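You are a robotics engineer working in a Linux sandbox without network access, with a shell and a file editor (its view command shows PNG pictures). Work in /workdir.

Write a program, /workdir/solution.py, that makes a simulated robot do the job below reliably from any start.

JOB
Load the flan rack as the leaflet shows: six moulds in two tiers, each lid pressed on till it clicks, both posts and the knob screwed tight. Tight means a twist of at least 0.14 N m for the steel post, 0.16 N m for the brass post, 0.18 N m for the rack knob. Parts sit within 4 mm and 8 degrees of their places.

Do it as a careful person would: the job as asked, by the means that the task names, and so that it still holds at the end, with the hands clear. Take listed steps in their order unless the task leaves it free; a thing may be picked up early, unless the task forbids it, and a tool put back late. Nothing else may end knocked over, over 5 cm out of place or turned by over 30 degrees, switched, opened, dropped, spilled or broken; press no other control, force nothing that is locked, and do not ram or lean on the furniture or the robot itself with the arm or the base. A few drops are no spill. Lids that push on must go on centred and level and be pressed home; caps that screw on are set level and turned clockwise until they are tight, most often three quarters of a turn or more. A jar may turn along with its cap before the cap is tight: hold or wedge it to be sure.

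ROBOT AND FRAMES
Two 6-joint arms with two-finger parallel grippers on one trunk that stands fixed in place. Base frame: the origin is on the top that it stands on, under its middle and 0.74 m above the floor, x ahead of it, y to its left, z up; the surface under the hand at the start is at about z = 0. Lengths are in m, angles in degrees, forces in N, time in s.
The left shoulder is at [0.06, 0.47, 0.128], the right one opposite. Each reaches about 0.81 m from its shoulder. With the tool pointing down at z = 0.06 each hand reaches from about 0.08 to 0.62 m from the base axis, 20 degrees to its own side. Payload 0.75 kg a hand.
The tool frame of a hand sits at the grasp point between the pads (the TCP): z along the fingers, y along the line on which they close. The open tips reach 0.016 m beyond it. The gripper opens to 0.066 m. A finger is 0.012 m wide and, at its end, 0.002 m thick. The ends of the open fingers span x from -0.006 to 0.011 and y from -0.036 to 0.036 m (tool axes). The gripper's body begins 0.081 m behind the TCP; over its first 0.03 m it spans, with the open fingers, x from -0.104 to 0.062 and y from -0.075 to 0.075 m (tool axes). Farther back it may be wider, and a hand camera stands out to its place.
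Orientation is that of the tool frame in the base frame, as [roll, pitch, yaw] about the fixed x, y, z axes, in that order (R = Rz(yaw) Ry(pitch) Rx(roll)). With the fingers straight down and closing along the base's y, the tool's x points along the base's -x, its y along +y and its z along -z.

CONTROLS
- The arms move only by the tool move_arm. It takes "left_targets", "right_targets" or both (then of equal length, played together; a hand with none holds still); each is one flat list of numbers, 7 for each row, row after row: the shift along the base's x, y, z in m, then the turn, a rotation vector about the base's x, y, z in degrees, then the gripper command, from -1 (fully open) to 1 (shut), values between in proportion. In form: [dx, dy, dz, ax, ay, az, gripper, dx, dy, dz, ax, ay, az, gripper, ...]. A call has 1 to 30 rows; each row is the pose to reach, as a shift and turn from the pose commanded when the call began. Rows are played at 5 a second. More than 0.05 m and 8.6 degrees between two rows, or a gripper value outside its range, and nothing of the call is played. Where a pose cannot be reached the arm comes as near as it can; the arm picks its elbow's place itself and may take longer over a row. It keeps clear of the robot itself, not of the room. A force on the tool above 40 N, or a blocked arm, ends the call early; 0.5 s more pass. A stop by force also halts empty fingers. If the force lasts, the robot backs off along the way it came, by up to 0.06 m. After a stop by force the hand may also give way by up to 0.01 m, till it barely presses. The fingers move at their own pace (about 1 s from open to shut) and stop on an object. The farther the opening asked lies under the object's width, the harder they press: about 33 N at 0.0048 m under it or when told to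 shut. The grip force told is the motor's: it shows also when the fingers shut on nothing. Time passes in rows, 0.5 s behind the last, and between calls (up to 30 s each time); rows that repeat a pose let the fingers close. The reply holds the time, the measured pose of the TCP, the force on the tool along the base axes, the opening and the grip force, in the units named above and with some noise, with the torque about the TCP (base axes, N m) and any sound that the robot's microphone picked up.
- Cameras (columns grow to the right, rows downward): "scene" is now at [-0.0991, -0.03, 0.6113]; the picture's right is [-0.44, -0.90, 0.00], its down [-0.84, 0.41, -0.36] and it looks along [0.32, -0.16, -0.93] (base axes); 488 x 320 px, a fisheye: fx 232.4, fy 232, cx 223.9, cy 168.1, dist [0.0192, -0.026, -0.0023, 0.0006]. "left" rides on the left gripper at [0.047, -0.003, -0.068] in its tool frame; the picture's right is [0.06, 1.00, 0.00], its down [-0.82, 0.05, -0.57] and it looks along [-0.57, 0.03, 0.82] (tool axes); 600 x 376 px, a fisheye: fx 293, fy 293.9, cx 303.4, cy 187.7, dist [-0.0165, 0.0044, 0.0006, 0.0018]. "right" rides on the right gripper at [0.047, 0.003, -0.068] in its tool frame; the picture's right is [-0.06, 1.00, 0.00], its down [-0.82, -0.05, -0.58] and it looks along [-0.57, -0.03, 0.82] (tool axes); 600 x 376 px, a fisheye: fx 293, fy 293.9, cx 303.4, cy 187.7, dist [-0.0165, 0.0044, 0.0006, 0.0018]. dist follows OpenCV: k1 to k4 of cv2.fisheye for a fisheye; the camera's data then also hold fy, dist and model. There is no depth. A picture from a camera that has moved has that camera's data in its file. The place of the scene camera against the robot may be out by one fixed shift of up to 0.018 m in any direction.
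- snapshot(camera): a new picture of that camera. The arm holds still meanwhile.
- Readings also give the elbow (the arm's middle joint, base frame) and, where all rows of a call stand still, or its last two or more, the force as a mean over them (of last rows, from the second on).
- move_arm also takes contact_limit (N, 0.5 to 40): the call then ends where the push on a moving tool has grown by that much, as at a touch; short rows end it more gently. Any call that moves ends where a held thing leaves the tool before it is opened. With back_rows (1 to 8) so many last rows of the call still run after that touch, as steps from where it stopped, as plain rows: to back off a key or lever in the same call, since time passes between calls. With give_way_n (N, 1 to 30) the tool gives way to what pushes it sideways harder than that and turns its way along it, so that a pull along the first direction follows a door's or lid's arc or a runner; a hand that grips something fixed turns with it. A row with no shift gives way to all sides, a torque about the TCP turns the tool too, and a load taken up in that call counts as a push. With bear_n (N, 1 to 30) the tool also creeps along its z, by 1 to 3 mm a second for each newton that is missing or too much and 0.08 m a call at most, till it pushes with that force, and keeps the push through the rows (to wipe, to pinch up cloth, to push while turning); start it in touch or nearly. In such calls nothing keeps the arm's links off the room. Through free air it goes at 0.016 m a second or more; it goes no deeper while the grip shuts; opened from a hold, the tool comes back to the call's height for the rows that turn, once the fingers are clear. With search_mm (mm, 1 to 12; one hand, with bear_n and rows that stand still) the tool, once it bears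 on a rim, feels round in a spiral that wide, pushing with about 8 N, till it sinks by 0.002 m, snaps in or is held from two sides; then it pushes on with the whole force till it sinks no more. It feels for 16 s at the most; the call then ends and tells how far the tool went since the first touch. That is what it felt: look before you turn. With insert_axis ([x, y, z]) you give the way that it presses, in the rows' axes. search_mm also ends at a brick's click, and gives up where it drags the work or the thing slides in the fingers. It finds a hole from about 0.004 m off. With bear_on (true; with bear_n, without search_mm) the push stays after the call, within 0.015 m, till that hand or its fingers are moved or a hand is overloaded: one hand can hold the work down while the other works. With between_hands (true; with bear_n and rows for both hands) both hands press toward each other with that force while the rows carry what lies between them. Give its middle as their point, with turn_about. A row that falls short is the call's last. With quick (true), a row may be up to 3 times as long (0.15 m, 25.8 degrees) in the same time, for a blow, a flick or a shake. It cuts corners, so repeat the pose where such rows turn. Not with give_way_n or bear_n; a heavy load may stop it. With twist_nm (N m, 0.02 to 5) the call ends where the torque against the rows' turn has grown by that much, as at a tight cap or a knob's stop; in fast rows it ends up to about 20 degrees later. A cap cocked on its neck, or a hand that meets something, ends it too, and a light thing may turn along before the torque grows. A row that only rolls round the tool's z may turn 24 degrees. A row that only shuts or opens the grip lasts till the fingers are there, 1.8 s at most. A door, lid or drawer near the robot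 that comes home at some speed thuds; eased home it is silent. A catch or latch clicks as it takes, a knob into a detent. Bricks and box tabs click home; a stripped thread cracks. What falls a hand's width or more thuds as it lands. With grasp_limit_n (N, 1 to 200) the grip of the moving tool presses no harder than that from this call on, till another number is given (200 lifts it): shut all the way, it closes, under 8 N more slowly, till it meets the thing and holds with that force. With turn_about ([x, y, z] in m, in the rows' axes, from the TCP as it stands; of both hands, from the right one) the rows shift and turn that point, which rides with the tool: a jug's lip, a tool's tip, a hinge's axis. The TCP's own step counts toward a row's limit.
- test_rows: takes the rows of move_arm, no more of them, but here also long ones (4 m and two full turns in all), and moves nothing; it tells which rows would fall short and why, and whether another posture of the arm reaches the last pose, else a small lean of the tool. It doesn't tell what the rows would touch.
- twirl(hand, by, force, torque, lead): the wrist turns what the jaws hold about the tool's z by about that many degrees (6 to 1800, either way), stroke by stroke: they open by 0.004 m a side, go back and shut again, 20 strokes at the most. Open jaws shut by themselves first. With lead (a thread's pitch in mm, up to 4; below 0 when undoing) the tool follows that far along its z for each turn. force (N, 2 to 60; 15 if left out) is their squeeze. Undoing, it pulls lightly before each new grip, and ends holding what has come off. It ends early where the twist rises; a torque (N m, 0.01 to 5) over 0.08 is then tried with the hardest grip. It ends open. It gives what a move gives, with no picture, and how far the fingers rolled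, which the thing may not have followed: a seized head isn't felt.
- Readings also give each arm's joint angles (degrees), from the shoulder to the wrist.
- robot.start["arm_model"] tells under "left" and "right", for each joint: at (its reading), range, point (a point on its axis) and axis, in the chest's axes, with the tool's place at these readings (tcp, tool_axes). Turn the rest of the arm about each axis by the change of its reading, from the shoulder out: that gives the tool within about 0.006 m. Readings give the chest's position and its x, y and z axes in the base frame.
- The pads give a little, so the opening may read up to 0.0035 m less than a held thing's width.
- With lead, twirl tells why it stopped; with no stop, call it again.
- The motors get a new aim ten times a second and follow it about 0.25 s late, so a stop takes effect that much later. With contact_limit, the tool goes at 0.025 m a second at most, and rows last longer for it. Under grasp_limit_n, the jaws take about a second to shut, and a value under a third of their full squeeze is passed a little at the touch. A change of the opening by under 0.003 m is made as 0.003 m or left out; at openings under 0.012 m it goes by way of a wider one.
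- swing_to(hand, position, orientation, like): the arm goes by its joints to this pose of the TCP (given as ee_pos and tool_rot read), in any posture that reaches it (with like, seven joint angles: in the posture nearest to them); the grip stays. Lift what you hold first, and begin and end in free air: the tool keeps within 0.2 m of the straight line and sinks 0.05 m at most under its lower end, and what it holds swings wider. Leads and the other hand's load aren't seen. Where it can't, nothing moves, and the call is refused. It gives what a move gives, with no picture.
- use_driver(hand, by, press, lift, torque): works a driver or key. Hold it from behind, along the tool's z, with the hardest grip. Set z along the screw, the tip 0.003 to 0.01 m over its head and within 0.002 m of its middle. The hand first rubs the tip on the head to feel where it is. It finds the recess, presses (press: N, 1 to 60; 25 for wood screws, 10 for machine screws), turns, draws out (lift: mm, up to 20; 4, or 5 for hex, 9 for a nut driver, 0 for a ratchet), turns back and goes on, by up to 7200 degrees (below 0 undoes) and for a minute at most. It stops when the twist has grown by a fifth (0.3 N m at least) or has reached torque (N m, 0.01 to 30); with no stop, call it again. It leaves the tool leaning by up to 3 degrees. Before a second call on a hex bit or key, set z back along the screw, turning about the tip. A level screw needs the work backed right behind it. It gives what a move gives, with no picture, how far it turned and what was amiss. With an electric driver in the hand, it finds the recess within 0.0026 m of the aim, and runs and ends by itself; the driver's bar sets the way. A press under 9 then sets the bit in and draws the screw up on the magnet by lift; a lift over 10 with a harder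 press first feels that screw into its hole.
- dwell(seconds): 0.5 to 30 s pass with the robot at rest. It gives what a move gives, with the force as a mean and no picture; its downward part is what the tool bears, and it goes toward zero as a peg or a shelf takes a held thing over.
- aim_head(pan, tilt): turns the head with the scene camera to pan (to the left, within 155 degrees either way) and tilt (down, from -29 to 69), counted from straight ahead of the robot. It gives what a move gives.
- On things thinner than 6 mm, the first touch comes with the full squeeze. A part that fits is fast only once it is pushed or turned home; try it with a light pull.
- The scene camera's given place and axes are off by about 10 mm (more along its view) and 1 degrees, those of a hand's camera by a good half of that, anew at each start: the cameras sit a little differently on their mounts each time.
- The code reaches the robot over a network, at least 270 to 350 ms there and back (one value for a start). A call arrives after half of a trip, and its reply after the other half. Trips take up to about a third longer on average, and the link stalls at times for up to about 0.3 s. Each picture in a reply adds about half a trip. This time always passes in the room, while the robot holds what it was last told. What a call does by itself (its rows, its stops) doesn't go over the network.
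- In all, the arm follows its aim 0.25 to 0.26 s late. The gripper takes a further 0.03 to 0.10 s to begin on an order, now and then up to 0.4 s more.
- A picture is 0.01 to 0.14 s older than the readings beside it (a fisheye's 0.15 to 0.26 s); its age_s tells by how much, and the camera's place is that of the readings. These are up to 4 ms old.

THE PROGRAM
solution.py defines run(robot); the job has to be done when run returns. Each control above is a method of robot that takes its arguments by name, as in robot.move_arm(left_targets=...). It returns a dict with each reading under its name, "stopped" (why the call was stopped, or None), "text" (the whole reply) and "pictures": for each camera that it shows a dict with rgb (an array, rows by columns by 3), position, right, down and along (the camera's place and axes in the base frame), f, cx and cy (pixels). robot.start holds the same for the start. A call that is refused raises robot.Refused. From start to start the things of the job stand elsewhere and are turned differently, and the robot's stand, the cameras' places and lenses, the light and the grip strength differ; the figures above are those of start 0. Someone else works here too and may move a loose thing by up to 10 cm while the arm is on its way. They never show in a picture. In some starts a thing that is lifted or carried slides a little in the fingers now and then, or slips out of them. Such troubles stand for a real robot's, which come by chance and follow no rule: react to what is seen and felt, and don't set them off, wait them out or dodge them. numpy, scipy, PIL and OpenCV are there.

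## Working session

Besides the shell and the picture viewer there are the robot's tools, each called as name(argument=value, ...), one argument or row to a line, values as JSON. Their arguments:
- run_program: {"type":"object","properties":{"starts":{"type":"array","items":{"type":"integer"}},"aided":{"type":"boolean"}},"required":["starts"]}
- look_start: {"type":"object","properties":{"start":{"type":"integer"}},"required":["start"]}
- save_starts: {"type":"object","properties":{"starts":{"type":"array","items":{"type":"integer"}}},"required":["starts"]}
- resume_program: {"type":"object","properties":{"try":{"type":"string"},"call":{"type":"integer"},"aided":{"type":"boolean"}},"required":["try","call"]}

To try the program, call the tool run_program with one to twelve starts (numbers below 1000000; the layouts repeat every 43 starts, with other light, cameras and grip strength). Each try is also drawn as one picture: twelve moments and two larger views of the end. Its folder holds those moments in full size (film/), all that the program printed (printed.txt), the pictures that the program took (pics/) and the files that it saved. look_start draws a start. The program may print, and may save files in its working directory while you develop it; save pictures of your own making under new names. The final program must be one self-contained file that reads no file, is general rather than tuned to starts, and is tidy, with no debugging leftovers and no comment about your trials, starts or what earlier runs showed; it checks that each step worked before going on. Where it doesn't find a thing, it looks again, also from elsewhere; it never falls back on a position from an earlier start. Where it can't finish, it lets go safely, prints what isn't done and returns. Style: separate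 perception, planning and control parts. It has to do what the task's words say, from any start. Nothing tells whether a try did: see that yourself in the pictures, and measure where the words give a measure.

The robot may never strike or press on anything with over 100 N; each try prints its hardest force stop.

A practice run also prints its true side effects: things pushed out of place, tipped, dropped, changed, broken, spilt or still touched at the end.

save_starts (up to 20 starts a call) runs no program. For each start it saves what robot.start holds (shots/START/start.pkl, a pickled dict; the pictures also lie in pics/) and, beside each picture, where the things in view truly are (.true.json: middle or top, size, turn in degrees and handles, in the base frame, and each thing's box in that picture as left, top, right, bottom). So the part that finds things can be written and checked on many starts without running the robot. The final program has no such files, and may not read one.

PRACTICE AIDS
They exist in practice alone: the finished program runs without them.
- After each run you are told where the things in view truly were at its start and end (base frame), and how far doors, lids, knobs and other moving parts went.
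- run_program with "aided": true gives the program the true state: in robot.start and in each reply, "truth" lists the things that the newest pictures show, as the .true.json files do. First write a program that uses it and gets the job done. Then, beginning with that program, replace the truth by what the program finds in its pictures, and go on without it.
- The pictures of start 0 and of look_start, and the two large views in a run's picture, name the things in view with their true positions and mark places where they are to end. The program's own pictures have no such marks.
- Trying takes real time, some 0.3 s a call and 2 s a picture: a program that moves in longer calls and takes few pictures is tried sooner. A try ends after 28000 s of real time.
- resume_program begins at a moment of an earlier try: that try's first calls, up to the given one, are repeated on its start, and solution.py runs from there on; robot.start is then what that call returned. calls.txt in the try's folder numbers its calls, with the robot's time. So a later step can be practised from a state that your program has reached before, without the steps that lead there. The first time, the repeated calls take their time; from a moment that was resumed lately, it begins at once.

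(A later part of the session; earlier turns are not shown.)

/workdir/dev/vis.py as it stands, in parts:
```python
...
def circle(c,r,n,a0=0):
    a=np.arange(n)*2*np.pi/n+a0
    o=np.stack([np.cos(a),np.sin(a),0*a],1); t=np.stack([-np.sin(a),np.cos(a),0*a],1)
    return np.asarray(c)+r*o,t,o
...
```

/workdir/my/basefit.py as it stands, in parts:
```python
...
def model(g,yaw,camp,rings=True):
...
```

```bash
cd /workdir && mkdir -p src && cat > src/a_geometry.py <<'EOF'
"""Load the flan rack: two tiers of three lidded moulds, two posts, shelf, cover and knob.

The file has four parts: geometry, perception, planning and control, followed by the job itself.
Poses are 4 x 4 matrices in the robot's base frame; lengths are in m, angles in rad.
"""
from collections import namedtuple

import cv2
import numpy as np
from scipy.ndimage import gaussian_filter1d
from scipy.optimize import least_squares
from scipy.spatial.transform import Rotation

# ======================================================================================
# Geometry
# ======================================================================================
MM = 0.001
DEG = np.pi / 180
UP = np.array([0.0, 0.0, 1.0])


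class Trouble(Exception):
    """A step did not work."""


def rot(vector):
    return cv2.Rodrigues(np.array(vector, float))[0]


def rotvec(matrix):
    return Rotation.from_matrix(matrix).as_rotvec()


def pose(position=(0, 0, 0), rotation=None):
    frame = np.eye(4)
    frame[:3, 3] = position
    if rotation is not None:
        frame[:3, :3] = rotation
    return frame


def inverse(frame):
    return pose(-frame[:3, :3].T @ frame[:3, 3], frame[:3, :3].T)


def apply(frame, points):
    return np.asarray(points) @ frame[:3, :3].T + frame[:3, 3]


def nudged(frame, step):
    """The frame shifted by step[:3] and turned about its own origin by step[3:]."""
    return pose(frame[:3, 3] + step[:3], rot(step[3:]) @ frame[:3, :3])


def step_between(start, end):
    return np.r_[end[:3, 3] - start[:3, 3], rotvec(end[:3, :3] @ start[:3, :3].T)]


def raised(frame, height):
    return pose(frame[:3, 3] + height * UP, frame[:3, :3])


def upright(position, yaw=0.0):
    return pose(position, rot(yaw * UP))


def yaw_of(frame):
    return np.arctan2(frame[1, 0] - frame[0, 1], frame[0, 0] + frame[1, 1])


def tilt_of(frame):
    return np.arccos(np.clip(frame[2, 2], -1, 1))


def wrap(angle, period=2 * np.pi):
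    return (angle + period / 2) % period - period / 2


def heading(angle):
    return np.stack([np.cos(angle), np.sin(angle), 0 * angle], -1)


def flat_distance(a, b):
    return np.hypot(a[0] - b[0], a[1] - b[1])


def tool_rotation(yaw, lean=0.0):
    """Fingers down, the camera looking toward yaw, the tips leaning that way by lean."""
    return rot(yaw * UP) @ rot([0, -lean, 0]) @ np.diag([-1.0, 1.0, -1.0])


class Kinematics:
    """The six moving joints of one arm, from the robot's own arm model."""

    JOINTS = [0, 1, 3, 4, 5, 6]

    def __init__(self, model, chest):
        def pick(key):
            return np.array(model[key], float)[self.JOINTS]
        self.home = pick('at') * DEG
        self.points = pick('point') + chest
        self.axes = pick('axis') / np.linalg.norm(pick('axis'), axis=1)[:, None]
        self.low, self.high = pick('range').T * DEG
        axes = Rotation.from_matrix(np.array(model['tool_axes']).T).as_matrix()
        self.tool = pose(np.array(model['tcp']) + chest, axes)
        self.shoulder = self.points[1]

    def chain(self, q):
        """The tool's pose and its Jacobian."""
        turn, shift, points, axes = np.eye(3), np.zeros(3), [], []
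        for axis, point, angle in zip(self.axes, self.points, q - self.home):
            points.append(turn @ point + shift)
            axes.append(turn @ axis)
            turn = turn @ rot(axis * angle)
            shift = points[-1] - turn @ point
        tool = pose(shift, turn) @ self.tool
        return tool, np.vstack([np.cross(axes, tool[:3, 3] - points).T, np.array(axes).T])

    def forward(self, q):
        return self.chain(q)[0]

    def solve(self, target, seed):
        """Joint angles near the seed that give this pose, or None."""
        q = np.array(seed, float)
        for _ in range(25):
            tool, jacobian = self.chain(q)
            error = step_between(tool, target)
            if np.abs(error).max() < 1e-6:
                return q
            change = np.linalg.solve(jacobian.T @ jacobian + 1e-7 * np.eye(6), jacobian.T @ error)
            q += change * min(1.0, 0.5 / np.abs(change).max())
        return None
EOF
cat > src/b_picture.py <<'EOF'


# ======================================================================================
# Perception: pictures and edge fitting
# ======================================================================================
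Edges = namedtuple('Edges', 'points along outward channel sign strength')
Fit = namedtuple('Fit', 'pose support spread information')


class Picture:
    """A fisheye picture with the pose of its camera (x right, y down, z along the view)."""

    def __init__(self, data):
        self.rgb = data['rgb'].astype(np.float32)
        self.focal = np.array([data['f'], data.get('fy', data['f'])])
        self.centre = np.array([data['cx'], data['cy']])
        self.dist = np.array(data['dist'], float)
        axes = np.array([data['right'], data['down'], data['along']], float).T
        self.pose = pose(data['position'], Rotation.from_matrix(axes).as_matrix())
        self.channels = {}
        self.hidden = np.zeros(self.rgb.shape[:2], np.float32)

    def pixels(self, points):
        """Pixels of points given in the camera's frame."""
        radius = np.maximum(np.hypot(points[..., 0], points[..., 1]), 1e-9)
        angle = np.arctan2(radius, points[..., 2])
        bent = angle * (1 + angle ** 2 * np.polyval(self.dist[::-1], np.minimum(angle, 1.4) ** 2))
        return points[..., :2] * (bent / radius)[..., None] * self.focal + self.centre

    def project(self, points):
        return self.pixels(apply(inverse(self.pose), points))

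    def channel(self, name):
        if name not in self.channels:
            red, green, blue = self.rgb.transpose(2, 0, 1)
            total = red + green + blue + 30
            mix = {'warm': red - blue, 'red': red - green, 'green': green - (red + blue) / 2,
                   'yellow': green - blue}
            if name in mix:
                self.channels[name] = 3 * mix[name] / total
            else:
                self.channels[name] = total / 300 if name == 'light' else np.log(total)
        return self.channels[name]

    def sample(self, image, pixels):
        grid = pixels.reshape(-1, pixels.shape[-2], 2).astype(np.float32)
        values = cv2.remap(image, grid[..., 0], grid[..., 1], cv2.INTER_LINEAR,
                           borderMode=cv2.BORDER_REPLICATE)
        return values.reshape(pixels.shape[:-1] + image.shape[2:])

    def shows(self, pixels):
        """Which pixels lie inside the lens's image and are not behind the fingers."""
        height, width = self.hidden.shape
        inside = np.all((pixels > 3) & (pixels < [width - 4, height - 4]), axis=-1)
        inside &= np.linalg.norm((pixels - self.centre) / self.focal, axis=-1) < 1.04
        return inside & (self.sample(self.hidden, pixels) < 0.01)

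    def find_edges(self, frame, edges, reach):
        """Search across each model edge; gives the pixels found, their normals and masks."""
        local = inverse(self.pose) @ frame
        at = self.pixels(apply(local, edges.points))
        along = self.pixels(apply(local, edges.points + 1e-4 * edges.along)) - at
        along /= np.linalg.norm(along, axis=1)[:, None] + 1e-12
        normal = along[:, ::-1] * [1, -1]
        outward = self.pixels(apply(local, edges.points + 1e-4 * edges.outward)) - at
        normal *= np.where((outward * normal).sum(1) < 0, -1, 1)[:, None]
        offsets = np.arange(-reach - 2, reach + 2.01, 0.5)
        grid = at[:, None] + offsets[None, :, None] * normal[:, None]
        image = self.rgb if edges.channel == 'colour' else self.channel(edges.channel)
        profile = sum(self.sample(image, grid + side * along[:, None])
                      for side in (-1.5, -0.5, 0.5, 1.5)) / 4
        slope = 2 * gaussian_filter1d(profile, 1.6, axis=1, order=1, mode='nearest')
        if edges.channel == 'colour':
            slope = np.linalg.norm(slope, axis=2) / (profile.mean((1, 2))[:, None] + 10)
        slope = slope * edges.sign if edges.sign else np.abs(slope)
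        merit = slope * np.exp(-0.5 * (offsets / (1.2 * reach)) ** 2)
        best = merit[:, 4:-4].argmax(1) + 4
        before, peak, after = (slope[np.arange(len(at)), best + k] for k in (-1, 0, 1))
        fine = np.clip(0.5 * (before - after) / (before - 2 * peak + after - 1e-12), -0.5, 0.5)
        found = at + (offsets[best] + 0.5 * fine)[:, None] * normal
        visible = self.shows(at)
        good = (peak >= np.maximum(before, after)) & (peak > edges.strength)
        return found, normal, visible & good & self.shows(found), visible


def circle_edges(radius, height, channel, sign, strength, count=72, centre=(0, 0)):
    outward = heading(np.arange(count) * 2 * np.pi / count)
    points = radius * outward + [centre[0], centre[1], height]
    return Edges(points, np.cross(UP, outward), outward, channel, sign, strength)


def line_edges(start, end, outward, channel, sign, strength, count=12, margin=0.1):
    start, end = np.array(start, float), np.array(end, float)
    points = start + np.linspace(margin, 1 - margin, count)[:, None] * (end - start)
    along = np.tile((end - start) / np.linalg.norm(end - start), (count, 1))
    return Edges(points, along, np.tile(outward, (count, 1)), channel, sign, strength)


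def only(edges, keep):
    return edges._replace(points=edges.points[keep], along=edges.along[keep],
                          outward=edges.outward[keep])


def facing(edges, eye):
    """How squarely each edge's outward side faces the eye, seen from above (tangent of the angle)."""
    sight = eye - edges.points
    return (sight * edges.outward).sum(1) / np.maximum(np.abs(sight[:, 2]), 1e-6)


def fit_edges(picture, model, guess, sigma, reaches, covered=None):
    """Fit a pose so that the model's edges lie on those in the picture.

    model(eye) lists the edges seen from a point in the model's frame; sigma is how far the
    pose may lie from the guess; covered(points) tells which points other parts hide.
    """
    step, to_camera = np.zeros(6), inverse(picture.pose)
    for reach in reaches:
        frame = nudged(guess, step)
        matches, visible = [], 0
        for edges in model(apply(inverse(frame), picture.pose[:3, 3])):
            if covered is not None and len(edges.points):
                edges = only(edges, ~covered(apply(frame, edges.points)))
            if len(edges.points):
                found, normal, good, shown = picture.find_edges(frame, edges, reach)
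                matches.append(np.hstack([edges.points, found, normal])[good])
                visible += shown.sum()
        if sum(map(len, matches)) < 8:
            return Fit(guess, 0.0, np.inf, np.zeros((6, 6)))
        points, found, normal = np.split(np.vstack(matches), [3, 5], axis=1)

        def misses(change):
            seen = picture.pixels(apply(to_camera @ nudged(guess, change), points))
            return ((seen - found) * normal).sum(1)

        for scale in np.maximum(reach * np.array([0.6, 0.35, 0.2, 0.12, 0.12]), 0.35):
            miss = misses(step)
            slopes = np.array([misses(step + 1e-6 * unit) - miss for unit in np.eye(6)]).T / 1e-6
            weight = 1 / (1 + (miss / scale) ** 2) / max(scale, 0.6) ** 2
            information = slopes.T @ (slopes * weight[:, None])
            step = step - np.linalg.solve(information + np.diag(sigma ** -2.0),
                                          slopes.T @ (weight * miss) + step / sigma ** 2)
    miss = np.abs(misses(step))
    spread = np.sqrt(np.diag(np.linalg.inv(information + np.diag(sigma ** -2.0))))
    return Fit(nudged(guess, step), (miss < 0.9).sum() / max(visible, 1), spread, information)


def sigmas(flat, height, tilt, turn):
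    return np.array([flat, flat, height, tilt, tilt, turn], float)
EOF
cat > dev/tmp_parts.py <<'EOF'

def ring_edges(top, eye):
    out=[]
    for k in range(3):
        c=0.056*heading(k*120*DEG)
        for r,h,sign,side,least in ((.0231,0,-1,-1,.1),(.0245,.0068,1,-1,.1),(.026,0,1,1,.3),(.026,.0068,-1,1,.3)):
            e=circle_edges(r,top+h,'shade',sign,.03,40,c)
            out.append(only(e,side*facing(e,eye)>least))
    return out
def base_rim(eye): return [circle_edges(.09,.012,'warm',1,.02,120)]
def base_model(eye): return base_rim(eye)+ring_edges(.012,eye)
def shelf_rim(eye): return [circle_edges(.09,.002,'red',-1,.01,120)]
def shelf_model(eye): return shelf_rim(eye)+ring_edges(.002,eye)
def cover_rim(eye): return [circle_edges(.09,.002,'warm',1,.05,120)]
def finger_model(gap):
    out=[]
    for s in(1,-1):
        def P(x,y,z): return [x*MM,s*(gap/2+y*MM),z*MM]
        out+=[line_edges(P(8.53,0,16),P(-1.42,0,16),[0,-s,0],'light',1,.04,10,.2),
              line_edges(P(-1.42,0,16),P(-15.81,4.01,-24),[0,-s,0],'light',1,.04,20,.06),
              line_edges(P(8.53,1.68,16),P(13.33,13.18,-9),[1,s,0],'light',1,.04,16,.06)]
    return out
def ring_yaw(picture,frame,top):
    yaws=np.arange(0,120)*DEG
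    c=0.056*heading(yaws[:,None]+np.arange(3)*120*DEG)+[0,0,top+.0034]
    o=heading(np.arange(40)*2*np.pi/40)
    px=[picture.project(apply(frame,c[:,:,None]+r*o)) for r in(.018,.0242,.031)]
    a,b,d=[picture.sample(picture.channel('shade'),p) for p in px]
    ok=picture.shows(px[0])&picture.shows(px[2])
    return yaws[(np.clip(np.minimum(a,d)-b,-.2,.2)*ok).sum((1,2)).argmax()]
def hide_dark(picture):
    m=(cv2.GaussianBlur(picture.rgb.max(2),(0,0),1)<60).astype(np.uint8)
    m=cv2.morphologyEx(m,cv2.MORPH_OPEN,np.ones((7,7),np.uint8))
    picture.hidden=cv2.dilate(m,np.ones((9,9),np.uint8)).astype(np.float32)
def fit_fingers(picture,tool,gap):
    edges=finger_model(gap)
    P=np.vstack([e.points for e in edges]); O=np.vstack([e.outward for e in edges])
    g=np.arange(-15,15.1,1.5)*MM
    S=np.stack(np.meshgrid(g,g,g),-1).reshape(-1,1,3)
    L=picture.channel('shade')
    a=picture.sample(L,picture.project(apply(tool,P+S+1.2*MM*O))); b=picture.sample(L,picture.project(apply(tool,P+S-1.2*MM*O)))
    best=S[np.clip(a-b,-1,1).sum(1).argmax(),0]
    return fit_edges(picture,lambda eye:edges,tool@pose(best),sigmas(.01,.01,.7*DEG,.7*DEG),(6,4,2,2))

class Arm:
    def __init__(s,robot,side):
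        s.robot,s.side=robot,side
        s.kin=Kinematics(robot.start['arm_model'][side],np.array(robot.start['chest position']))
        s.offsets=np.zeros(6); s.band=np.array([.25,.68,.52,.08,.15,.42])*DEG
        s.read(robot.start)
        s.mount=inverse(s.kin.forward(s.q))@Picture(robot.start['pictures'][side]).pose
        s.aim=s.q-s.sag(s.q); s.centre=np.zeros(6); s.grip=-1.
    def sag(s,q):
        return -s.kin.chain(q)[1][2]*np.array([0,2.3,2.1,0,0,0])*DEG
    def read(s,reply):
        s.reply=reply
        g=lambda k:np.array(reply[s.side+'_'+k],float)
        seed=g('joint angles')[Kinematics.JOINTS]*DEG
        q=s.kin.solve(pose(g('ee_pos'),Rotation.from_euler('xyz',g('tool_rot'),degrees=True).as_matrix()),seed)
        s.q=seed if q is None else q; s.gap=float(g('finger_gap')); s.force=g('contact_force')
    def tool(s): return s.kin.forward(s.q+s.offsets)
    def joints(s,T,seed):
        q=s.kin.solve(T,seed+s.offsets)
        if q is None: raise Trouble('out of reach')
        return q-s.offsets
    def lag(s): return s.aim+s.sag(s.q)-s.q
    def play(s,aims,hold=0,**kw):
        T0=s.kin.forward(s.aim); rows=[]
        for a in list(aims)+[aims[-1]]*hold:
            d=step_between(T0,s.kin.forward(a)); rows+=[*d[:3],*(d[3:]/DEG),s.grip]
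        q0=s.q
        r=s.robot.move_arm(**{s.side+'_targets':[float(x) for x in rows]},**kw)
        s.read(r); s.aim=aims[-1]
        s.centre=np.clip(s.centre,s.lag()-s.band,s.lag()+s.band)
        LOG.append(dict(kind='play',side=s.side,q0=q0,q=s.q,aim=s.aim,lag=s.lag(),centre=s.centre.copy(),n=len(aims),text=r['text'],stopped=r['stopped']))
        if r['stopped']: print('stopped',r['stopped'])
        return r
    def track(s,qs,hold=0,share=1.0,**kw):
        lag=s.lag()-s.centre; prev=s.q; aims=[]
        for q in qs:
            d=q-prev; go=np.abs(d)>0.02*DEG
            want=np.sign(d)*s.band
            lag=np.where(go,lag+share*(want-lag),lag); prev=np.where(go,q,prev)
            aims.append(prev-s.sag(prev)+s.centre+lag)
        before=qs[-2] if len(qs)>1 else s.q
        r=s.play(aims,hold,**kw)
        moved=s.q-before; sure=(np.abs(moved)>0.15*DEG)&(moved*(qs[-1]-before)>0)
        s.centre=np.where(sure,s.lag()-np.sign(moved)*s.band,s.centre)
        return r
    def move(s,*targets,pace=.028,hold=0):
        qs=[]; q=s.q; T0=s.tool()
        for T in targets:
            d=step_between(T0,T); n=int(np.ceil(max(np.linalg.norm(d[:3])/pace,np.linalg.norm(d[3:])/(6*DEG),1e-3)))
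            fr=list(np.arange(1,n+1)/n)
            if T is targets[-1] and n>1: fr=fr[:-1]+[1-.4/n,1-.1/n,1]
            for f in fr: q=s.joints(nudged(T0,d*f),q); qs.append(q)
            T0=T
        while qs:
            s.track(qs[:28],hold); qs=qs[28:]
    def settle(s,T,flat=.3*MM,height=.7*MM,tries=6):
        for i in range(tries):
            e=step_between(s.tool(),T)
            if np.hypot(*e[:2])<flat and abs(e[2])<height and np.linalg.norm(e[3:5])<.4*DEG: break
            s.track([s.joints(T,s.q)],share=.8)
        return i,step_between(s.tool(),T)
    def look(s,tag=''):
        data=s.robot.snapshot(camera=s.side)['pictures'][s.side]
        p=Picture(data); p.q=s.q.copy(); p.gap=s.gap; p.pose=s.tool()@s.mount
        LOG.append(dict(kind='look',side=s.side,tag=tag,data=data,q=s.q,gap=s.gap,pose=p.pose,tool=s.tool()))
        return p
    def set_gap(s,gap):
        s.grip=float(np.clip(1-gap/.033,-1,1)); return s.play([s.aim])
    def azimuth(s,p): return np.arctan2(*(np.array(p[:2])-s.kin.shoulder[:2])[::-1])
LOG=[]
def calibrate(arm,centre,rim,model,top):
    az=arm.azimuth(centre); obs=[]; yaw=None
    far=flat_distance(centre,arm.kin.shoulder)
    for i,(dy,lean,z) in enumerate(((0,8,.14),(70,0,.13),(-70,0,.13),(0,-10,.12),(0,20,.13))):
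        y=az+dy*DEG
        arm.move(pose(centre+z*UP-.02*heading(y),tool_rotation(y,lean*DEG)),hold=1)
        p=arm.look('cal')
        if i==0:
            F=fit_fingers(p,arm.tool(),arm.gap); arm.mount=inverse(F.pose)@p.pose; print('fingers',F.support,step_between(arm.tool(),F.pose).round(4))
            p.pose=arm.tool()@arm.mount
        hide_dark(p)
        f=fit_edges(p,rim,upright(centre),sigmas(.02,.01,5*DEG,1e-6),(30,15,6,3))
        y=ring_yaw(p,f.pose,top); yaw=y if yaw is None else yaw; y=yaw+wrap(y-yaw,120*DEG)
        f=fit_edges(p,model,f.pose@upright([0,0,0],y),sigmas(.02,.01,5*DEG,5*DEG),(4,3,2))
        obs.append((p.q,inverse(f.pose)@p.pose)); print(i,round(f.support,2),(f.spread*1e3).round(2))
    m0=arm.mount
    def res(x):
        M=nudged(m0,x[6:12]); B=upright(centre+x[12:15],yaw+x[15])
        return np.concatenate([step_between(arm.kin.forward(q+x[:6])@M,B@rel)/sigmas(.3*MM,.3*MM,.1*DEG,.1*DEG) for q,rel in obs]+[x/np.r_[np.array([.6,.6,.6,2,2,2])*DEG,[.2*MM]*3,[.15*DEG,.4*DEG,.15*DEG],.03,.03,.001,1]])
    x=least_squares(res,np.zeros(16)).x
    arm.offsets=x[:6]; arm.mount=nudged(m0,x[6:12])
    print('offsets',(x[:6]/DEG).round(2),'mount',(x[6:9]/MM).round(2),(x[9:12]/DEG).round(2),'plate',(x[12:15]/MM).round(2),'rms',np.sqrt(np.mean(res(x)**2)).round(2))
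    return upright(centre+x[12:15],yaw+x[15])
EOF
cat > dev/e2.py <<'EOF'
import pickle
def run(robot):
    try: go(robot)
    finally: pickle.dump(LOG,open('log.pkl','wb'))
def go(robot):
    LOG.append(dict(kind='start',r=robot.start))
    tr=lambda n:[np.array([*t['centre'][:2],t['foot_top_z'][0]]) for t in robot.start['truth'] if t['name']==n]
    L,R=Arm(robot,'left'),Arm(robot,'right')
    b=tr('flan rack base')[0]; sh=tr('rack shelf')[0]
    calibrate(L,sh,shelf_rim,shelf_model,.002)
    B=calibrate(R,b,base_rim,base_model,.012)
    rng=np.random.default_rng(0); az=R.azimuth(b)
    for k in range(3):
        T=pose(b+.056*heading(k*2.1)+.09*UP,tool_rotation(az+rng.uniform(-1,1)))
        R.move(raised(T,.03)); print('hover',(step_between(R.tool(),raised(T,.03))[:3]/MM).round(2))
        for h in(.03,.01,.003):
            if h<.03: R.move(raised(T,h),pace=.008); print(' down',(step_between(R.tool(),raised(T,h))[:3]/MM).round(2))
            n,e=R.settle(raised(T,h)); print('  settle',n,(e[:3]/MM).round(2),(e[3:]/DEG).round(2))
        for _ in range(2):
            R.read(robot.dwell(seconds=1.5)); print('  dwell',(step_between(R.tool(),raised(T,h))[:3]/MM).round(2))
    def views(A,c,tag,specs):
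        az=A.azimuth(c)
        for dy,lean,z,back in specs:
            y=az+dy*DEG
            A.move(pose(np.r_[c[:2],z]-back*heading(y),tool_rotation(y,lean*DEG)),hold=1); A.look(tag)
        A.move(pose(np.r_[c[:2],.17],tool_rotation(az)))
    L.move(pose(sh+.17*UP,tool_rotation(L.azimuth(sh))))
    views(L,sh,'shelf',[(0,0,.07,0),(40,25,.06,.01)])
    m=tr('flan mould'); m0=min(m,key=lambda p:p[0]); 
    L.move(pose(m0+.17*UP,tool_rotation(L.azimuth(m0))))
    views(L,m0,'mould',[(0,0,.12,.01),(0,0,.075,0),(60,25,.08,.02),(90,40,.075,.04)])
    p=tr('steel post')[0]; L.move(pose(p+.17*UP,tool_rotation(L.azimuth(p))))
    views(L,p,'steel',[(0,0,.135,0),(0,0,.135,.04),(30,25,.13,.06),(0,0,.18,.05)])
    L.move(pose([.3,.4,.25],tool_rotation(0)))
    c=tr('rack cover')[0]; R.move(pose(b+.17*UP,tool_rotation(az)),pose(c+.17*UP,tool_rotation(0)))
    views(R,c,'cover',[(0,0,.13,.02),(60,0,.12,.02),(0,25,.06,.01),(-40,0,.06,0)])
    l=min(tr('mould lid'),key=lambda p:p[0]); R.move(pose(c+[-.1,.1,.17],tool_rotation(.5)),pose(l+.17*UP,tool_rotation(R.azimuth(l))))
    views(R,l,'lid',[(0,0,.1,.01),(0,0,.05,0),(-60,25,.05,.01),(-60,40,.045,.03)])
    p=c+[-.094,.114,0]; R.move(pose(p+.17*UP,tool_rotation(R.azimuth(p))))
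    views(R,p,'brass',[(0,0,.135,0),(0,0,.135,.04),(-30,25,.13,.06)])
    p=c+[.022,.12,0]; R.move(pose(p+.17*UP,tool_rotation(R.azimuth(p))))
    views(R,p,'knob',[(0,0,.13,.0),(30,0,.065,0),(50,20,.06,.02),(50,40,.05,.035)])
EOF
cat src/a_geometry.py src/b_picture.py dev/tmp_parts.py dev/e2.py > solution.py; python3 -c "import solution"
```

```text
(no output)
```

run_program(
  starts=[1],
  aided=true,
)

```text
start 1: the program ran to its end; ended at 255 s after 152 calls; force stops 0; side effects: none; picture: runs/005_start1/film.png
truly, at the start (base frame, m): flan rack base middle [0.325, -0.072, 0.013], turned -98.0 degrees; flan mould middle [0.15, 0.274, 0.021], turned -119.0 degrees; flan mould middle [0.233, 0.25, 0.027], turned -90.0 degrees; flan mould middle [0.215, 0.149, 0.027], turned 97.0 degrees; flan mould middle [0.298, 0.1, 0.027], turned -90.0 degrees; flan mould middle [0.384, 0.1, 0.027], turned -90.0 degrees; flan mould middle [0.468, 0.1, 0.027], turned -90.0 degrees; rack shelf middle [0.406, 0.282, 0.013], turned -90.0 degrees; rack cover middle [0.406, -0.422, 0.013], turned -90.0 degrees; mould lid middle [0.233, -0.48, 0.017], turned -90.0 degrees; mould lid middle [0.233, -0.39, 0.017], turned -90.0 degrees; mould lid middle [0.118, -0.235, 0.011], turned 148.0 degrees; mould lid middle [0.298, -0.24, 0.017], turned -90.0 degrees; mould lid middle [0.384, -0.24, 0.017], turned -90.0 degrees; mould lid middle [0.468, -0.24, 0.017], turned -90.0 degrees; steel post middle [0.312, 0.168, 0.052], turned -90.0 degrees
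truly, at the end (base frame, m): flan rack base middle [0.325, -0.072, 0.013], turned -98.0 degrees; flan mould middle [0.15, 0.274, 0.021], turned -119.0 degrees; flan mould middle [0.233, 0.25, 0.027], turned -90.0 degrees; flan mould middle [0.215, 0.149, 0.027], turned 97.0 degrees; flan mould middle [0.298, 0.1, 0.027], turned -90.0 degrees; flan mould middle [0.384, 0.1, 0.027], turned -90.0 degrees; flan mould middle [0.468, 0.1, 0.027], turned -90.0 degrees; rack shelf middle [0.377, 0.288, 0.013], turned -90.0 degrees; rack cover middle [0.406, -0.422, 0.013], turned -90.0 degrees; mould lid middle [0.233, -0.48, 0.017], turned -90.0 degrees; mould lid middle [0.233, -0.39, 0.017], turned -90.0 degrees; mould lid middle [0.118, -0.235, 0.011], turned 148.0 degrees; mould lid middle [0.298, -0.24, 0.017], turned -90.0 degrees; mould lid middle [0.384, -0.24, 0.017], turned -90.0 degrees; mould lid middle [0.468, -0.24, 0.017], turned -90.0 degrees; steel post middle [0.312, 0.168, 0.052], turned -90.0 degrees
fingers 0.9891304347826086 [-0.0065  0.0001  0.0005 -0.015   0.0046 -0.0038]
0 0.83 [0.1  0.09 0.16 2.41 2.93 1.45]
1 0.75 [0.09 0.09 0.13 2.7  3.86 1.71]
2 0.74 [0.08 0.09 0.19 2.88 3.4  1.44]
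3 0.81 [0.09 0.08 0.14 2.73 3.61 1.44]
4 0.82 [0.13 0.13 0.18 3.04 2.5  2.45]
offsets [-0.01 -0.84  1.12  0.64  0.14 -2.58] mount [-0.28 -0.1  -0.01] [0.03 0.17 0.06] plate [-6.72 -0.42  0.72] rms 1.26
fingers 1.0 [-0.0013  0.0001  0.0012 -0.0061  0.0015  0.0048]
0 0.78 [0.08 0.08 0.14 2.55 2.9  1.74]
1 0.81 [0.06 0.07 0.13 2.4  1.99 1.28]
2 0.79 [0.08 0.06 0.13 2.08 2.51 1.28]
3 0.82 [0.07 0.07 0.1  2.95 3.42 1.82]
4 0.79 [0.1  0.09 0.13 1.98 2.34 1.73]
offsets [-0.01  0.25 -0.17  1.39 -0.07 -2.92] mount [-0.09 -0.03  0.07] [-0.04 -0.09 -0.01] plate [-2.5   3.3   0.35] rms 0.58
hover [-0.79 -0.75  2.09]
  settle 5 [ 0.31  0.24 -0.53] [ 0.12 -0.17 -0.15]
 down [-1.5   0.9  -0.79]
  settle 5 [-1.5 -0.5 -0.5] [-0.2   0.39 -0.05]
 down [0.6  1.02 1.08]
  settle 5 [-0.8  -0.38 -1.11] [-0.23  0.29  0.18]
  dwell [-1.01 -1.18 -1.01]
  dwell [-1.01 -1.38 -1.11]
hover [ 0.56 -0.08 -0.48]
  settle 4 [-0.14  0.13  0.46] [ 0.01  0.12 -0.07]
 down [-1.25  0.38  0.57]
  settle 5 [ 0.65  0.38 -0.34] [ 0.11 -0.04 -0.1 ]
 down [-0.57  0.2  -1.63]
  settle 5 [ 0.03 -0.9  -1.14] [-0.2   0.13  0.23]
  dwell [ 0.23 -0.79 -0.54]
  dwell [ 0.53 -0.69 -0.04]
hover [ 1.64 -0.84  1.01]
  settle 5 [ 0.23 -1.64 -0.6 ] [-0.38  0.1  -0.37]
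 down [-0.02  1.53  1.34]
  settle 5 [-0.82 -0.76  0.34] [-0.06  0.13 -0.09]
 down [0.05 0.36 0.93]
  settle 5 [1.17 1.07 0.44] [ 0.25 -0.06 -0.16]
  dwell [ 0.76  0.56 -0.36]
  dwell [ 0.77  0.26 -1.26]
```

```bash
cd /workdir && cat > my/j.py <<'EOF'
import pickle,sys,numpy as np
np.set_printoptions(precision=2,suppress=True,linewidth=200,sign=' ',floatmode='fixed')
L=pickle.load(open(sys.argv[1]+'/log.pkl','rb')); D=np.pi/180
P=[l for l in L if l['kind']=='play' and l['side']==sys.argv[2]]
for a,b in list(zip(P,P[1:]))[int(sys.argv[3]):int(sys.argv[4])]:
    print(b['n'],'daim',((b['aim']-a['aim'])/D)[:5],'dq',((b['q']-a['q'])/D)[:5],'lag',(b['lag']/D)[:5])
EOF
python3 my/j.py runs/005_start1 right 4 42
```

```text
7 daim [ -5.28  25.24 -38.20  -1.52  33.76] dq [ -5.27  24.27 -37.31  -1.43  33.19] lag [-0.23  0.22  0.05  0.06 -0.24]
1 daim [ 0.00 -1.34  0.88  0.20  0.27] dq [-0.03 -0.00  0.04  0.00  0.29] lag [-0.20 -1.12  0.88  0.25 -0.26]
1 daim [ 0.40 -0.27 -0.00  0.06  0.00] dq [ 0.00 -0.09 -0.01  0.09  0.13] lag [ 0.20 -1.30  0.89  0.22 -0.39]
1 daim [ 0.08 -0.17 -0.00 -0.13 -0.28] dq [ 0.11 -0.04 -0.11 -0.22  0.19] lag [ 0.16 -1.42  1.00  0.31 -0.86]
1 daim [-0.41 -0.12  0.20  0.32 -0.34] dq [-0.01 -0.35  0.25  0.40 -0.81] lag [-0.24 -1.19  0.96  0.23 -0.39]
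1 daim [-0.08  1.32 -0.95 -0.34  0.71] dq [-0.04 -0.07  0.10 -0.12  0.34] lag [-0.28  0.20 -0.10  0.01 -0.02]
1 daim [-0.05  0.30 -0.22 -0.09  0.13] dq [-0.06  0.36 -0.43 -0.03  0.48] lag [-0.27  0.14  0.11 -0.05 -0.37]
5 daim [ 0.00  0.51  4.11 -0.06 -4.08] dq [-0.05  0.36  3.19 -0.40 -3.97] lag [-0.22  0.29  1.04  0.28 -0.47]
1 daim [ 0.41  0.16 -0.95  0.46  0.43] dq [ 0.08  0.21  0.07  0.26  0.23] lag [ 0.11  0.24  0.02  0.49 -0.27]
1 daim [ 0.00 -1.14 -0.20  0.08 -0.28] dq [ 0.02  0.02 -0.31  0.16 -0.20] lag [ 0.09 -0.91  0.13  0.41 -0.35]
1 daim [-0.34 -0.23  0.96 -0.21  0.40] dq [ 0.02  0.03  0.14  0.03  0.37] lag [-0.26 -1.18  0.94  0.16 -0.32]
1 daim [-0.07 -0.10 -0.00 -0.11 -0.45] dq [-0.00 -0.18  0.18 -0.07 -0.43] lag [-0.33 -1.10  0.77  0.11 -0.34]
1 daim [-0.05  1.17 -0.70 -0.05  0.46] dq [-0.06  0.02 -0.17 -0.06  0.66] lag [-0.32  0.04  0.23  0.12 -0.54]
1 daim [ 0.00  0.23 -0.00  0.00 -0.68] dq [-0.02  0.03 -0.06 -0.17 -0.76] lag [-0.31  0.25  0.30  0.29 -0.45]
1 daim [ 0.50  0.30  1.93  0.18 -0.84] dq [ 0.02  0.13  1.44  0.16 -1.10] lag [ 0.18  0.42  0.78  0.31 -0.19]
1 daim [ 0.00  0.16 -1.32  0.00  0.50] dq [ 0.08  0.42 -0.59 -0.12  0.56] lag [ 0.10  0.16  0.04  0.43 -0.26]
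1 daim [-0.40 -1.35  0.93  0.14 -0.54] dq [-0.06  0.04 -0.08  0.32 -0.29] lag [-0.25 -1.23  1.05  0.26 -0.51]
1 daim [ 0.00 -0.30  0.20 -0.30  0.00] dq [-0.05 -0.10  0.05 -0.19 -0.01] lag [-0.20 -1.43  1.21  0.15 -0.50]
1 daim [ 0.34 -0.20  0.13  0.00  0.00] dq [-0.03 -0.33  0.30  0.03 -0.06] lag [ 0.17 -1.30  1.04  0.12 -0.45]
1 daim [ 0.07  1.22 -1.00  0.00  0.24] dq [ 0.05 -0.00 -0.09 -0.06  0.27] lag [ 0.19 -0.08  0.13  0.18 -0.48]
1 daim [ 0.00  0.24 -0.18  0.13 -0.46] dq [ 0.01 -0.01 -0.04 -0.04 -0.48] lag [ 0.19  0.18 -0.01  0.34 -0.47]
9 daim [10.95 -3.47 -1.34  0.11  4.13] dq [10.86 -2.11 -1.48  0.49  4.05] lag [ 0.28 -1.20  0.13 -0.04 -0.38]
1 daim [ 0.08 -0.03  0.97 -0.49 -0.45] dq [ 0.03 -0.20  0.35 -0.07 -0.59] lag [ 0.33 -1.03  0.75 -0.46 -0.24]
1 daim [ 0.06  1.26 -1.04 -0.30  0.62] dq [ 0.13  0.09 -0.24 -0.72  0.52] lag [ 0.26  0.14 -0.06 -0.05 -0.14]
1 daim [-0.41  0.23  0.85  0.55 -0.38] dq [ 0.01  0.02 -0.16  0.55 -0.12] lag [-0.17  0.35  0.96 -0.05 -0.41]
1 daim [-0.09  0.06  0.20 -0.26 -0.05] dq [-0.06  0.02  0.34 -0.25 -0.19] lag [-0.19  0.39  0.82 -0.06 -0.27]
5 daim [-0.02  0.68  2.62  0.26 -3.24] dq [-0.12  1.00  2.18 -0.00 -2.82] lag [-0.09  0.07  1.25  0.20 -0.70]
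1 daim [ 0.42 -1.41  0.43  0.12 -0.43] dq [ 0.02  0.06  0.56  0.26 -0.42] lag [ 0.31 -1.40  1.12  0.06 -0.70]
1 daim [ 0.08 -0.38 -0.96 -0.27  0.00] dq [ 0.17 -0.55  0.04 -0.28 -0.40] lag [ 0.22 -1.22  0.13  0.07 -0.31]
1 daim [-0.49  1.27 -0.20  0.26  0.63] dq [-0.08 -0.08 -0.12  0.15  0.58] lag [-0.19  0.12  0.05  0.18 -0.26]
1 daim [ 0.00  0.27 -0.04  0.00 -0.43] dq [-0.15  0.39 -0.26  0.28 -0.08] lag [-0.04  0.00  0.27 -0.10 -0.61]
1 daim [ 0.54 -1.22  1.05 -0.30 -0.11] dq [ 0.07  0.02  0.33 -0.20 -0.46] lag [ 0.43 -1.24  1.00 -0.19 -0.27]
1 daim [ 0.09 -0.25 -0.94 -0.10  0.58] dq [ 0.12 -0.22 -0.06 -0.11  0.48] lag [ 0.41 -1.27  0.12 -0.18 -0.16]
1 daim [-0.49  1.71  1.71  0.00 -1.59] dq [-0.03  0.03  1.06 -0.21 -1.56] lag [-0.06  0.41  0.77  0.03 -0.19]
1 daim [ 0.00  0.32 -1.06  0.22  0.50] dq [ 0.01  0.61 -0.35  0.05  0.68] lag [-0.07  0.11  0.06  0.21 -0.37]
1 daim [-0.03 -1.39  0.95  0.17 -0.66] dq [-0.02  0.00 -0.09  0.36 -0.28] lag [-0.09 -1.27  1.09  0.02 -0.75]
1 daim [ 0.00 -0.30  0.21 -0.31 -0.14] dq [-0.03 -0.24  0.40  0.07 -0.57] lag [-0.05 -1.32  0.91 -0.36 -0.31]
1 daim [ 0.00 -0.05 -1.02 -0.26  0.68] dq [ 0.02 -0.25 -0.09 -0.51  0.32] lag [-0.07 -1.13 -0.02 -0.12  0.05]
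```

```bash
cd /workdir && cat > my/show.py <<'EOF'
import pickle,sys,cv2,numpy as np
L=pickle.load(open(sys.argv[1]+'/log.pkl','rb'))
tags=sys.argv[2].split(',')
ims=[]
for i,l in enumerate([l for l in L if l['kind']=='look']):
    if l['tag'] in tags:
        im=l['data']['rgb'][:270,120:480,::-1]; im=cv2.resize(im,None,fx=1.35,fy=1.35,interpolation=cv2.INTER_CUBIC); cv2.putText(im,f"{i} {l['tag']}",(4,16),0,.55,(0,255,255),2); ims.append(im)
while len(ims)%4: ims.append(0*ims[0])
cv2.imwrite('my/a.png',np.vstack([np.hstack(ims[i:i+4]) for i in range(0,len(ims),4)]))
EOF
python3 my/show.py runs/005_start1 mould,steel,lid,brass,knob
```

```text
(no output)
```

View /workdir/my/a.png

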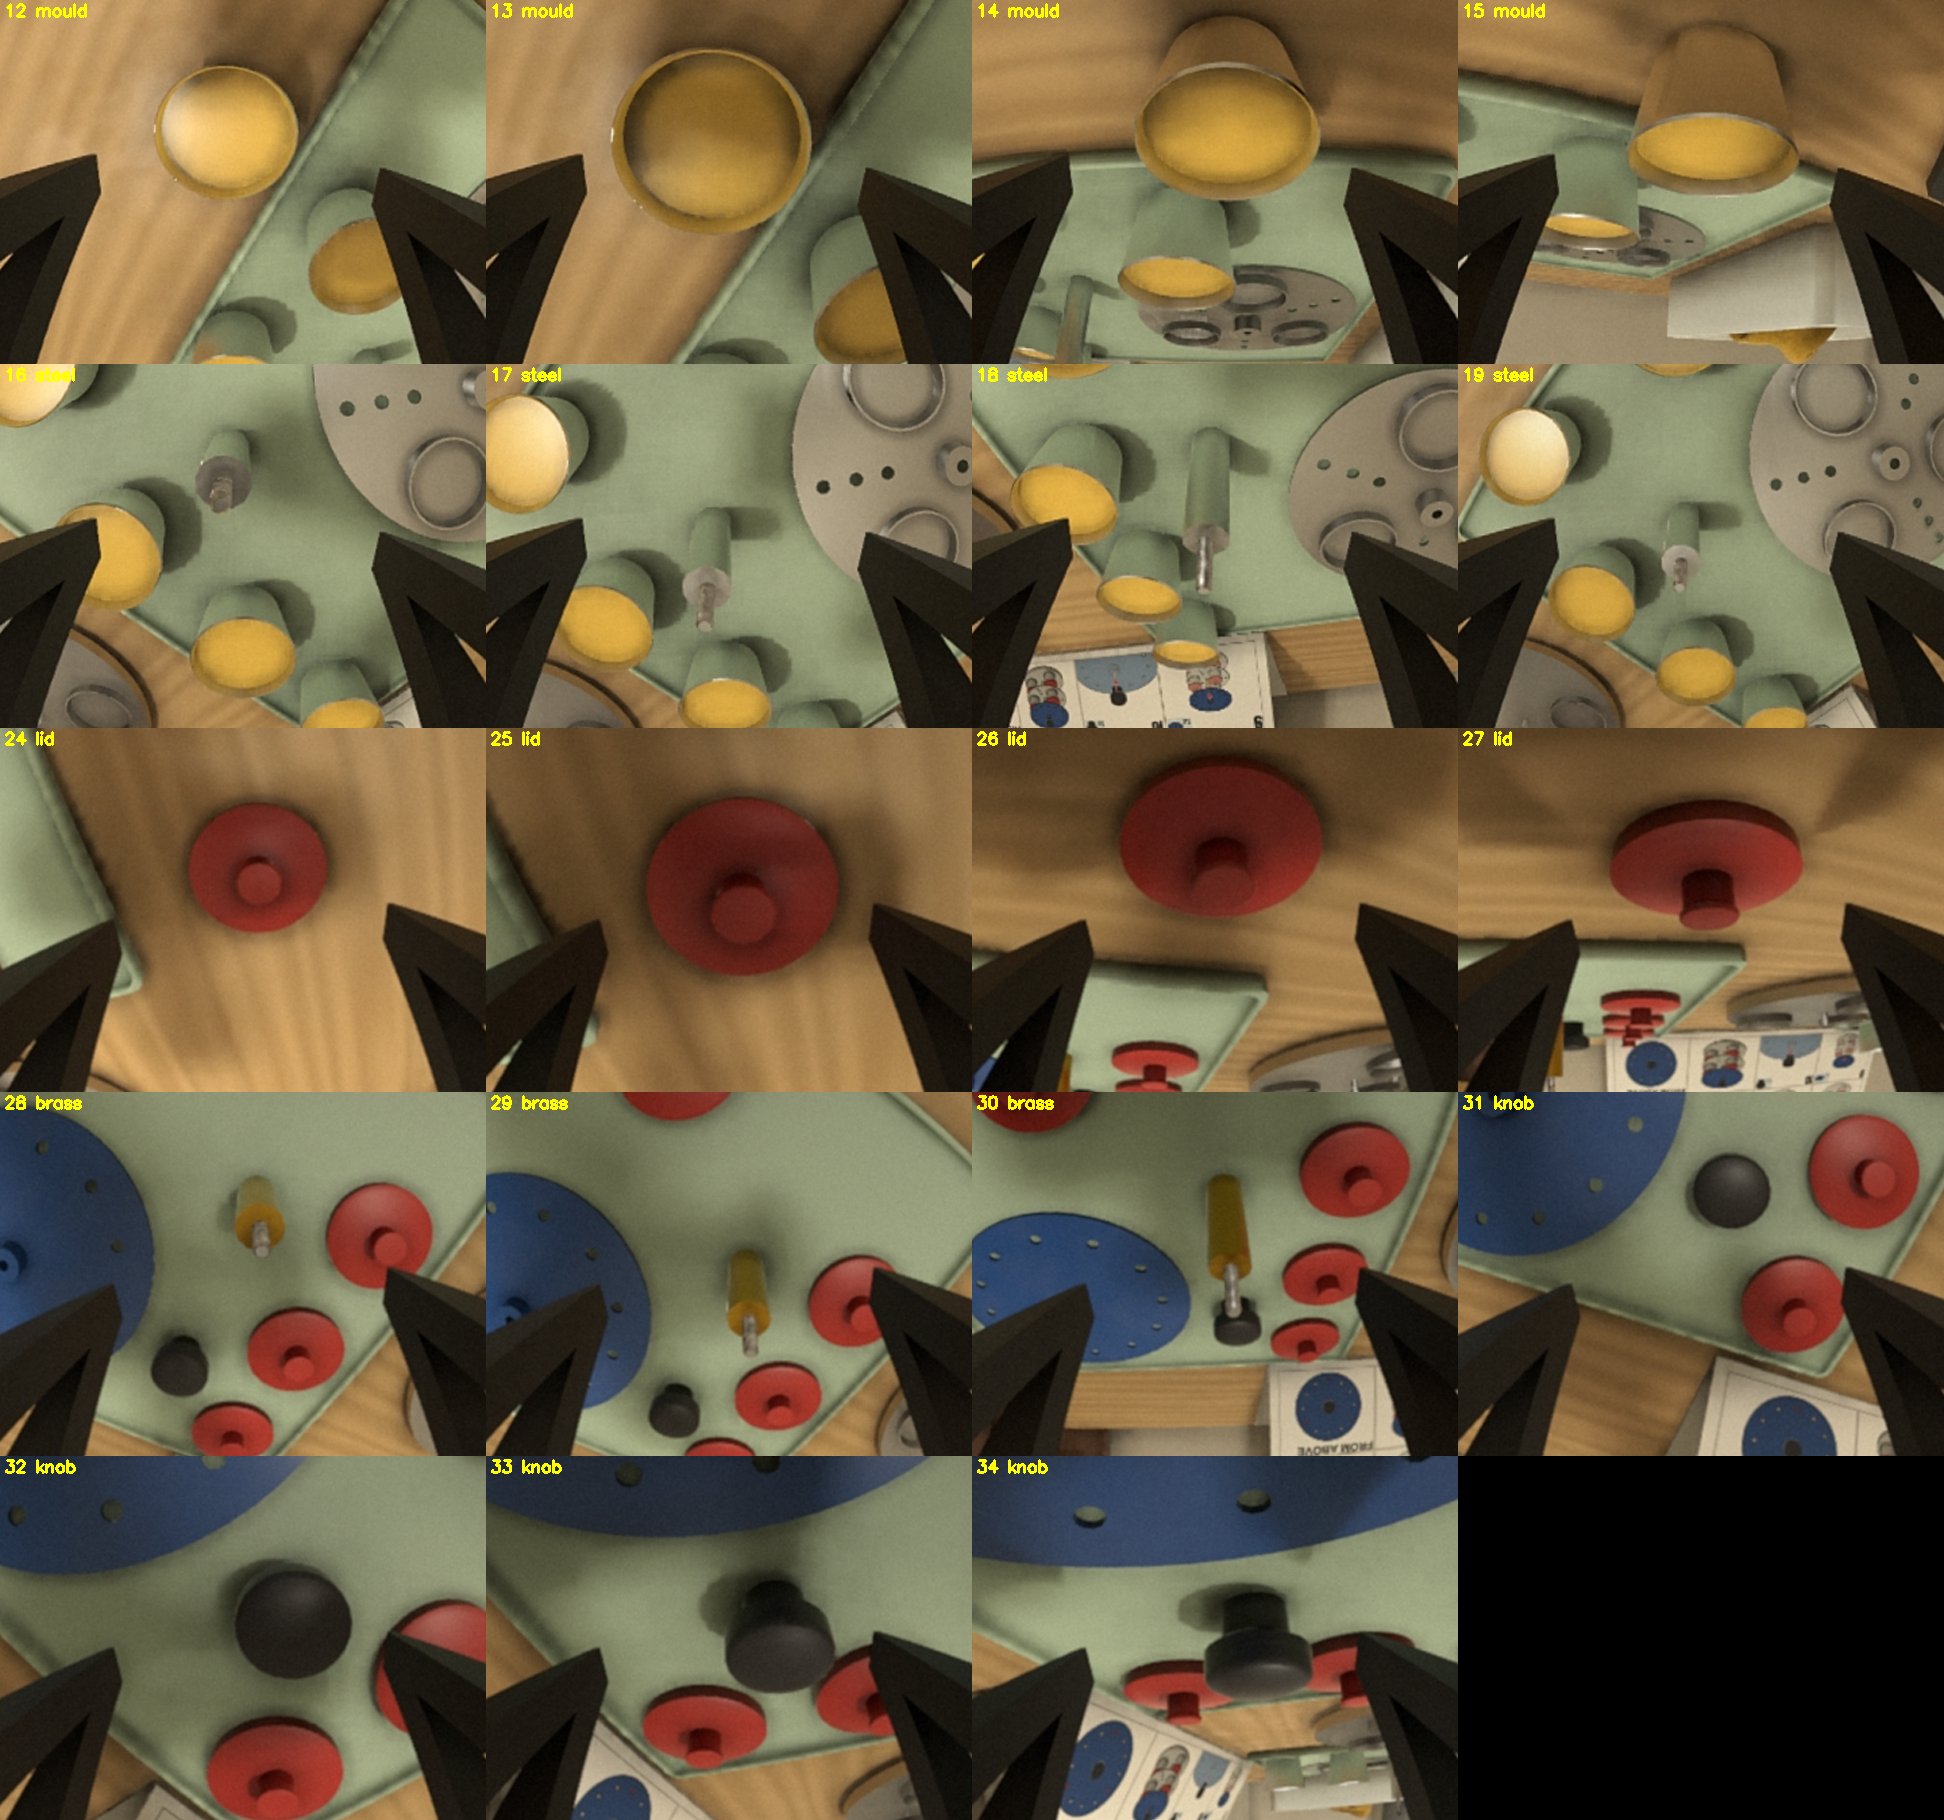

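```bash
cd /workdir && cat src/a_geometry.py src/b_picture.py dev/tmp_parts.py > my/core.py && cat > my/dims.py <<'EOF'
import sys,pickle; sys.path.insert(0,'my')
from core import *
np.set_printoptions(precision=2,suppress=True,linewidth=200,sign=' ')
L=[l for l in pickle.load(open('runs/005_start1/log.pkl','rb')) if l['kind']=='look']
def pic(i):
    p=Picture(L[i]['data']); p.pose=L[i]['pose']; return p
def hit(p,uv,z):
    from scipy.optimize import fsolve
    return np.r_[fsolve(lambda x:p.project(np.r_[x,z])-uv,p.pose[:2,3]+p.pose[:2,2]*.1),0]
def px(x,y,col,row): return np.array([(x-486*col)/1.35+120,(y-364*row)/1.35])
parts={
 'mould':([12,13,14,15],px(226,131,0,0),.042,0,[(27,42,0),(24.5,35,-1),(21.5,0,2)]),
 'steel':([16,17,18,19],px(222,483,0,1),.076,.006,[(9.5,70,0),(3,92,-1),(9.5,0,2)]),
 'lid':([24,25,26,27],px(258,867,0,2),.007,0,[(30,7,-1),(30,0,2),(9,21,0),(8,7,2)]),
 'brass':([28,29,30],px(259,1224,0,3),.076,.006,[(9.5,70,0),(3,92,-1),(9.5,0,2)]),
 'knob':([31,32,33,34],px(1731,1190,3,3),.034,.006,[(16,29,-1),(16,20,1),(10,0,3)]),
}
ims=[]
for name,(idx,uv,zz,z0,circ) in parts.items():
    P=[pic(i) for i in idx]; c=hit(P[0],uv,zz); c[2]=z0
    x0=np.r_[np.array([k[:2] for k in circ],float).ravel(),np.zeros(3*len(P))]; x=x0.copy(); n=2*len(circ)
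    def edges(x,j,k):
        fr=upright(c+x[n+3*j:n+3*j+3]*MM); e=circle_edges(x[2*k]*MM,x[2*k+1]*MM,'colour',1,.03,60); return fr,e
    for reach in (5,4,3,3,2,2,2):
        M=[]
        for j,p in enumerate(P):
            for k,(r,z,mode) in enumerate(circ):
                fr,e=edges(x,j,k); f=facing(e,p.pose[:3,3]-fr[:3,3])
                keep={0:f>-99,-1:f<0,1:f>0,2:f>.25,3:f>.7}[mode]
                fo,no,good,vis=p.find_edges(fr,e,reach); M.append((j,k,fo,no,good&keep))
        def res(x):
            o=[((P[j].project(apply(edges(x,j,k)[0],edges(x,j,k)[1].points))-fo)*no).sum(1)[g] for j,k,fo,no,g in M]
            S=x[n:].reshape(-1,3)
            return np.concatenate(o+[((S-S.mean(0)*[1,1,0])/[.5,.5,.5]).ravel()*.3,(x[:n]-x0[:n])/30])
        x=least_squares(res,x,loss='soft_l1',f_scale=.3).x
    print(name,x[:n].reshape(-1,2).tolist().__repr__()[:0],x[:n].reshape(-1,2).round(1).tolist(),'shift',x[n:].reshape(-1,3).round(1).tolist(),'at',c.round(4))
    for j in (1,len(P)-1):
        p=P[j]; s=5; ctr=p.project(c+[0,0,circ[0][1]*MM*.65]).round().astype(int); w=65
        im=cv2.resize(cv2.getRectSubPix(p.rgb[...,::-1].copy(),(2*w+1,2*w+1),tuple(map(float,ctr))),None,fx=3,fy=3,interpolation=cv2.INTER_CUBIC).clip(0,255)
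        im=(255*(im/255)**.7).astype(np.uint8)
        for k in range(len(circ)):
            fr,e=edges(x,j,k)
            for u in (p.project(apply(fr,e.points))-ctr+w+.5)*3-.5: cv2.circle(im,tuple(u.round().astype(int)),0,(255,255,0),1)
        ims.append(im)
cv2.imwrite('my/a.png',np.vstack([np.hstack(ims[0::2]),np.hstack(ims[1::2])]))
EOF
python3 my/dims.py
```

```text
mould  [[27.0, 41.3], [25.2, 34.7], [21.8, -0.8]] shift [[0.4, -1.7, 0.0], [0.1, -1.4, 0.3], [1.9, -1.8, -1.7], [0.4, -2.0, 0.2]] at [ 0.14  0.28  0.  ]
steel  [[9.3, 67.3], [1.9, 91.5], [9.8, -0.0]] shift [[0.4, -0.3, 0.4], [0.8, 0.3, 0.0], [0.2, 0.9, 0.0], [0.6, 0.2, -0.6]] at [ 0.3   0.17  0.01]
lid  [[29.7, 4.7], [29.8, -1.5], [8.6, 19.1], [7.9, 6.5]] shift [[0.9, 2.6, 0.4], [1.1, 1.9, 0.8], [0.7, 1.0, -0.4], [1.8, -0.2, -1.0]] at [ 0.12 -0.24  0.  ]
brass  [[9.8, 66.0], [1.9, 92.2], [7.8, -3.8]] shift [[7.3, 5.0, -19.6], [0.5, 0.1, 0.4], [3.9, 2.2, 0.2]] at [ 0.31 -0.31  0.01]
knob  [[16.1, 27.8], [16.1, 19.4], [10.9, -0.8]] shift [[0.9, 0.6, -0.1], [0.6, -0.7, -0.7], [1.3, -0.2, 1.0], [2.5, -0.5, 0.0]] at [ 0.42 -0.3   0.01]
```

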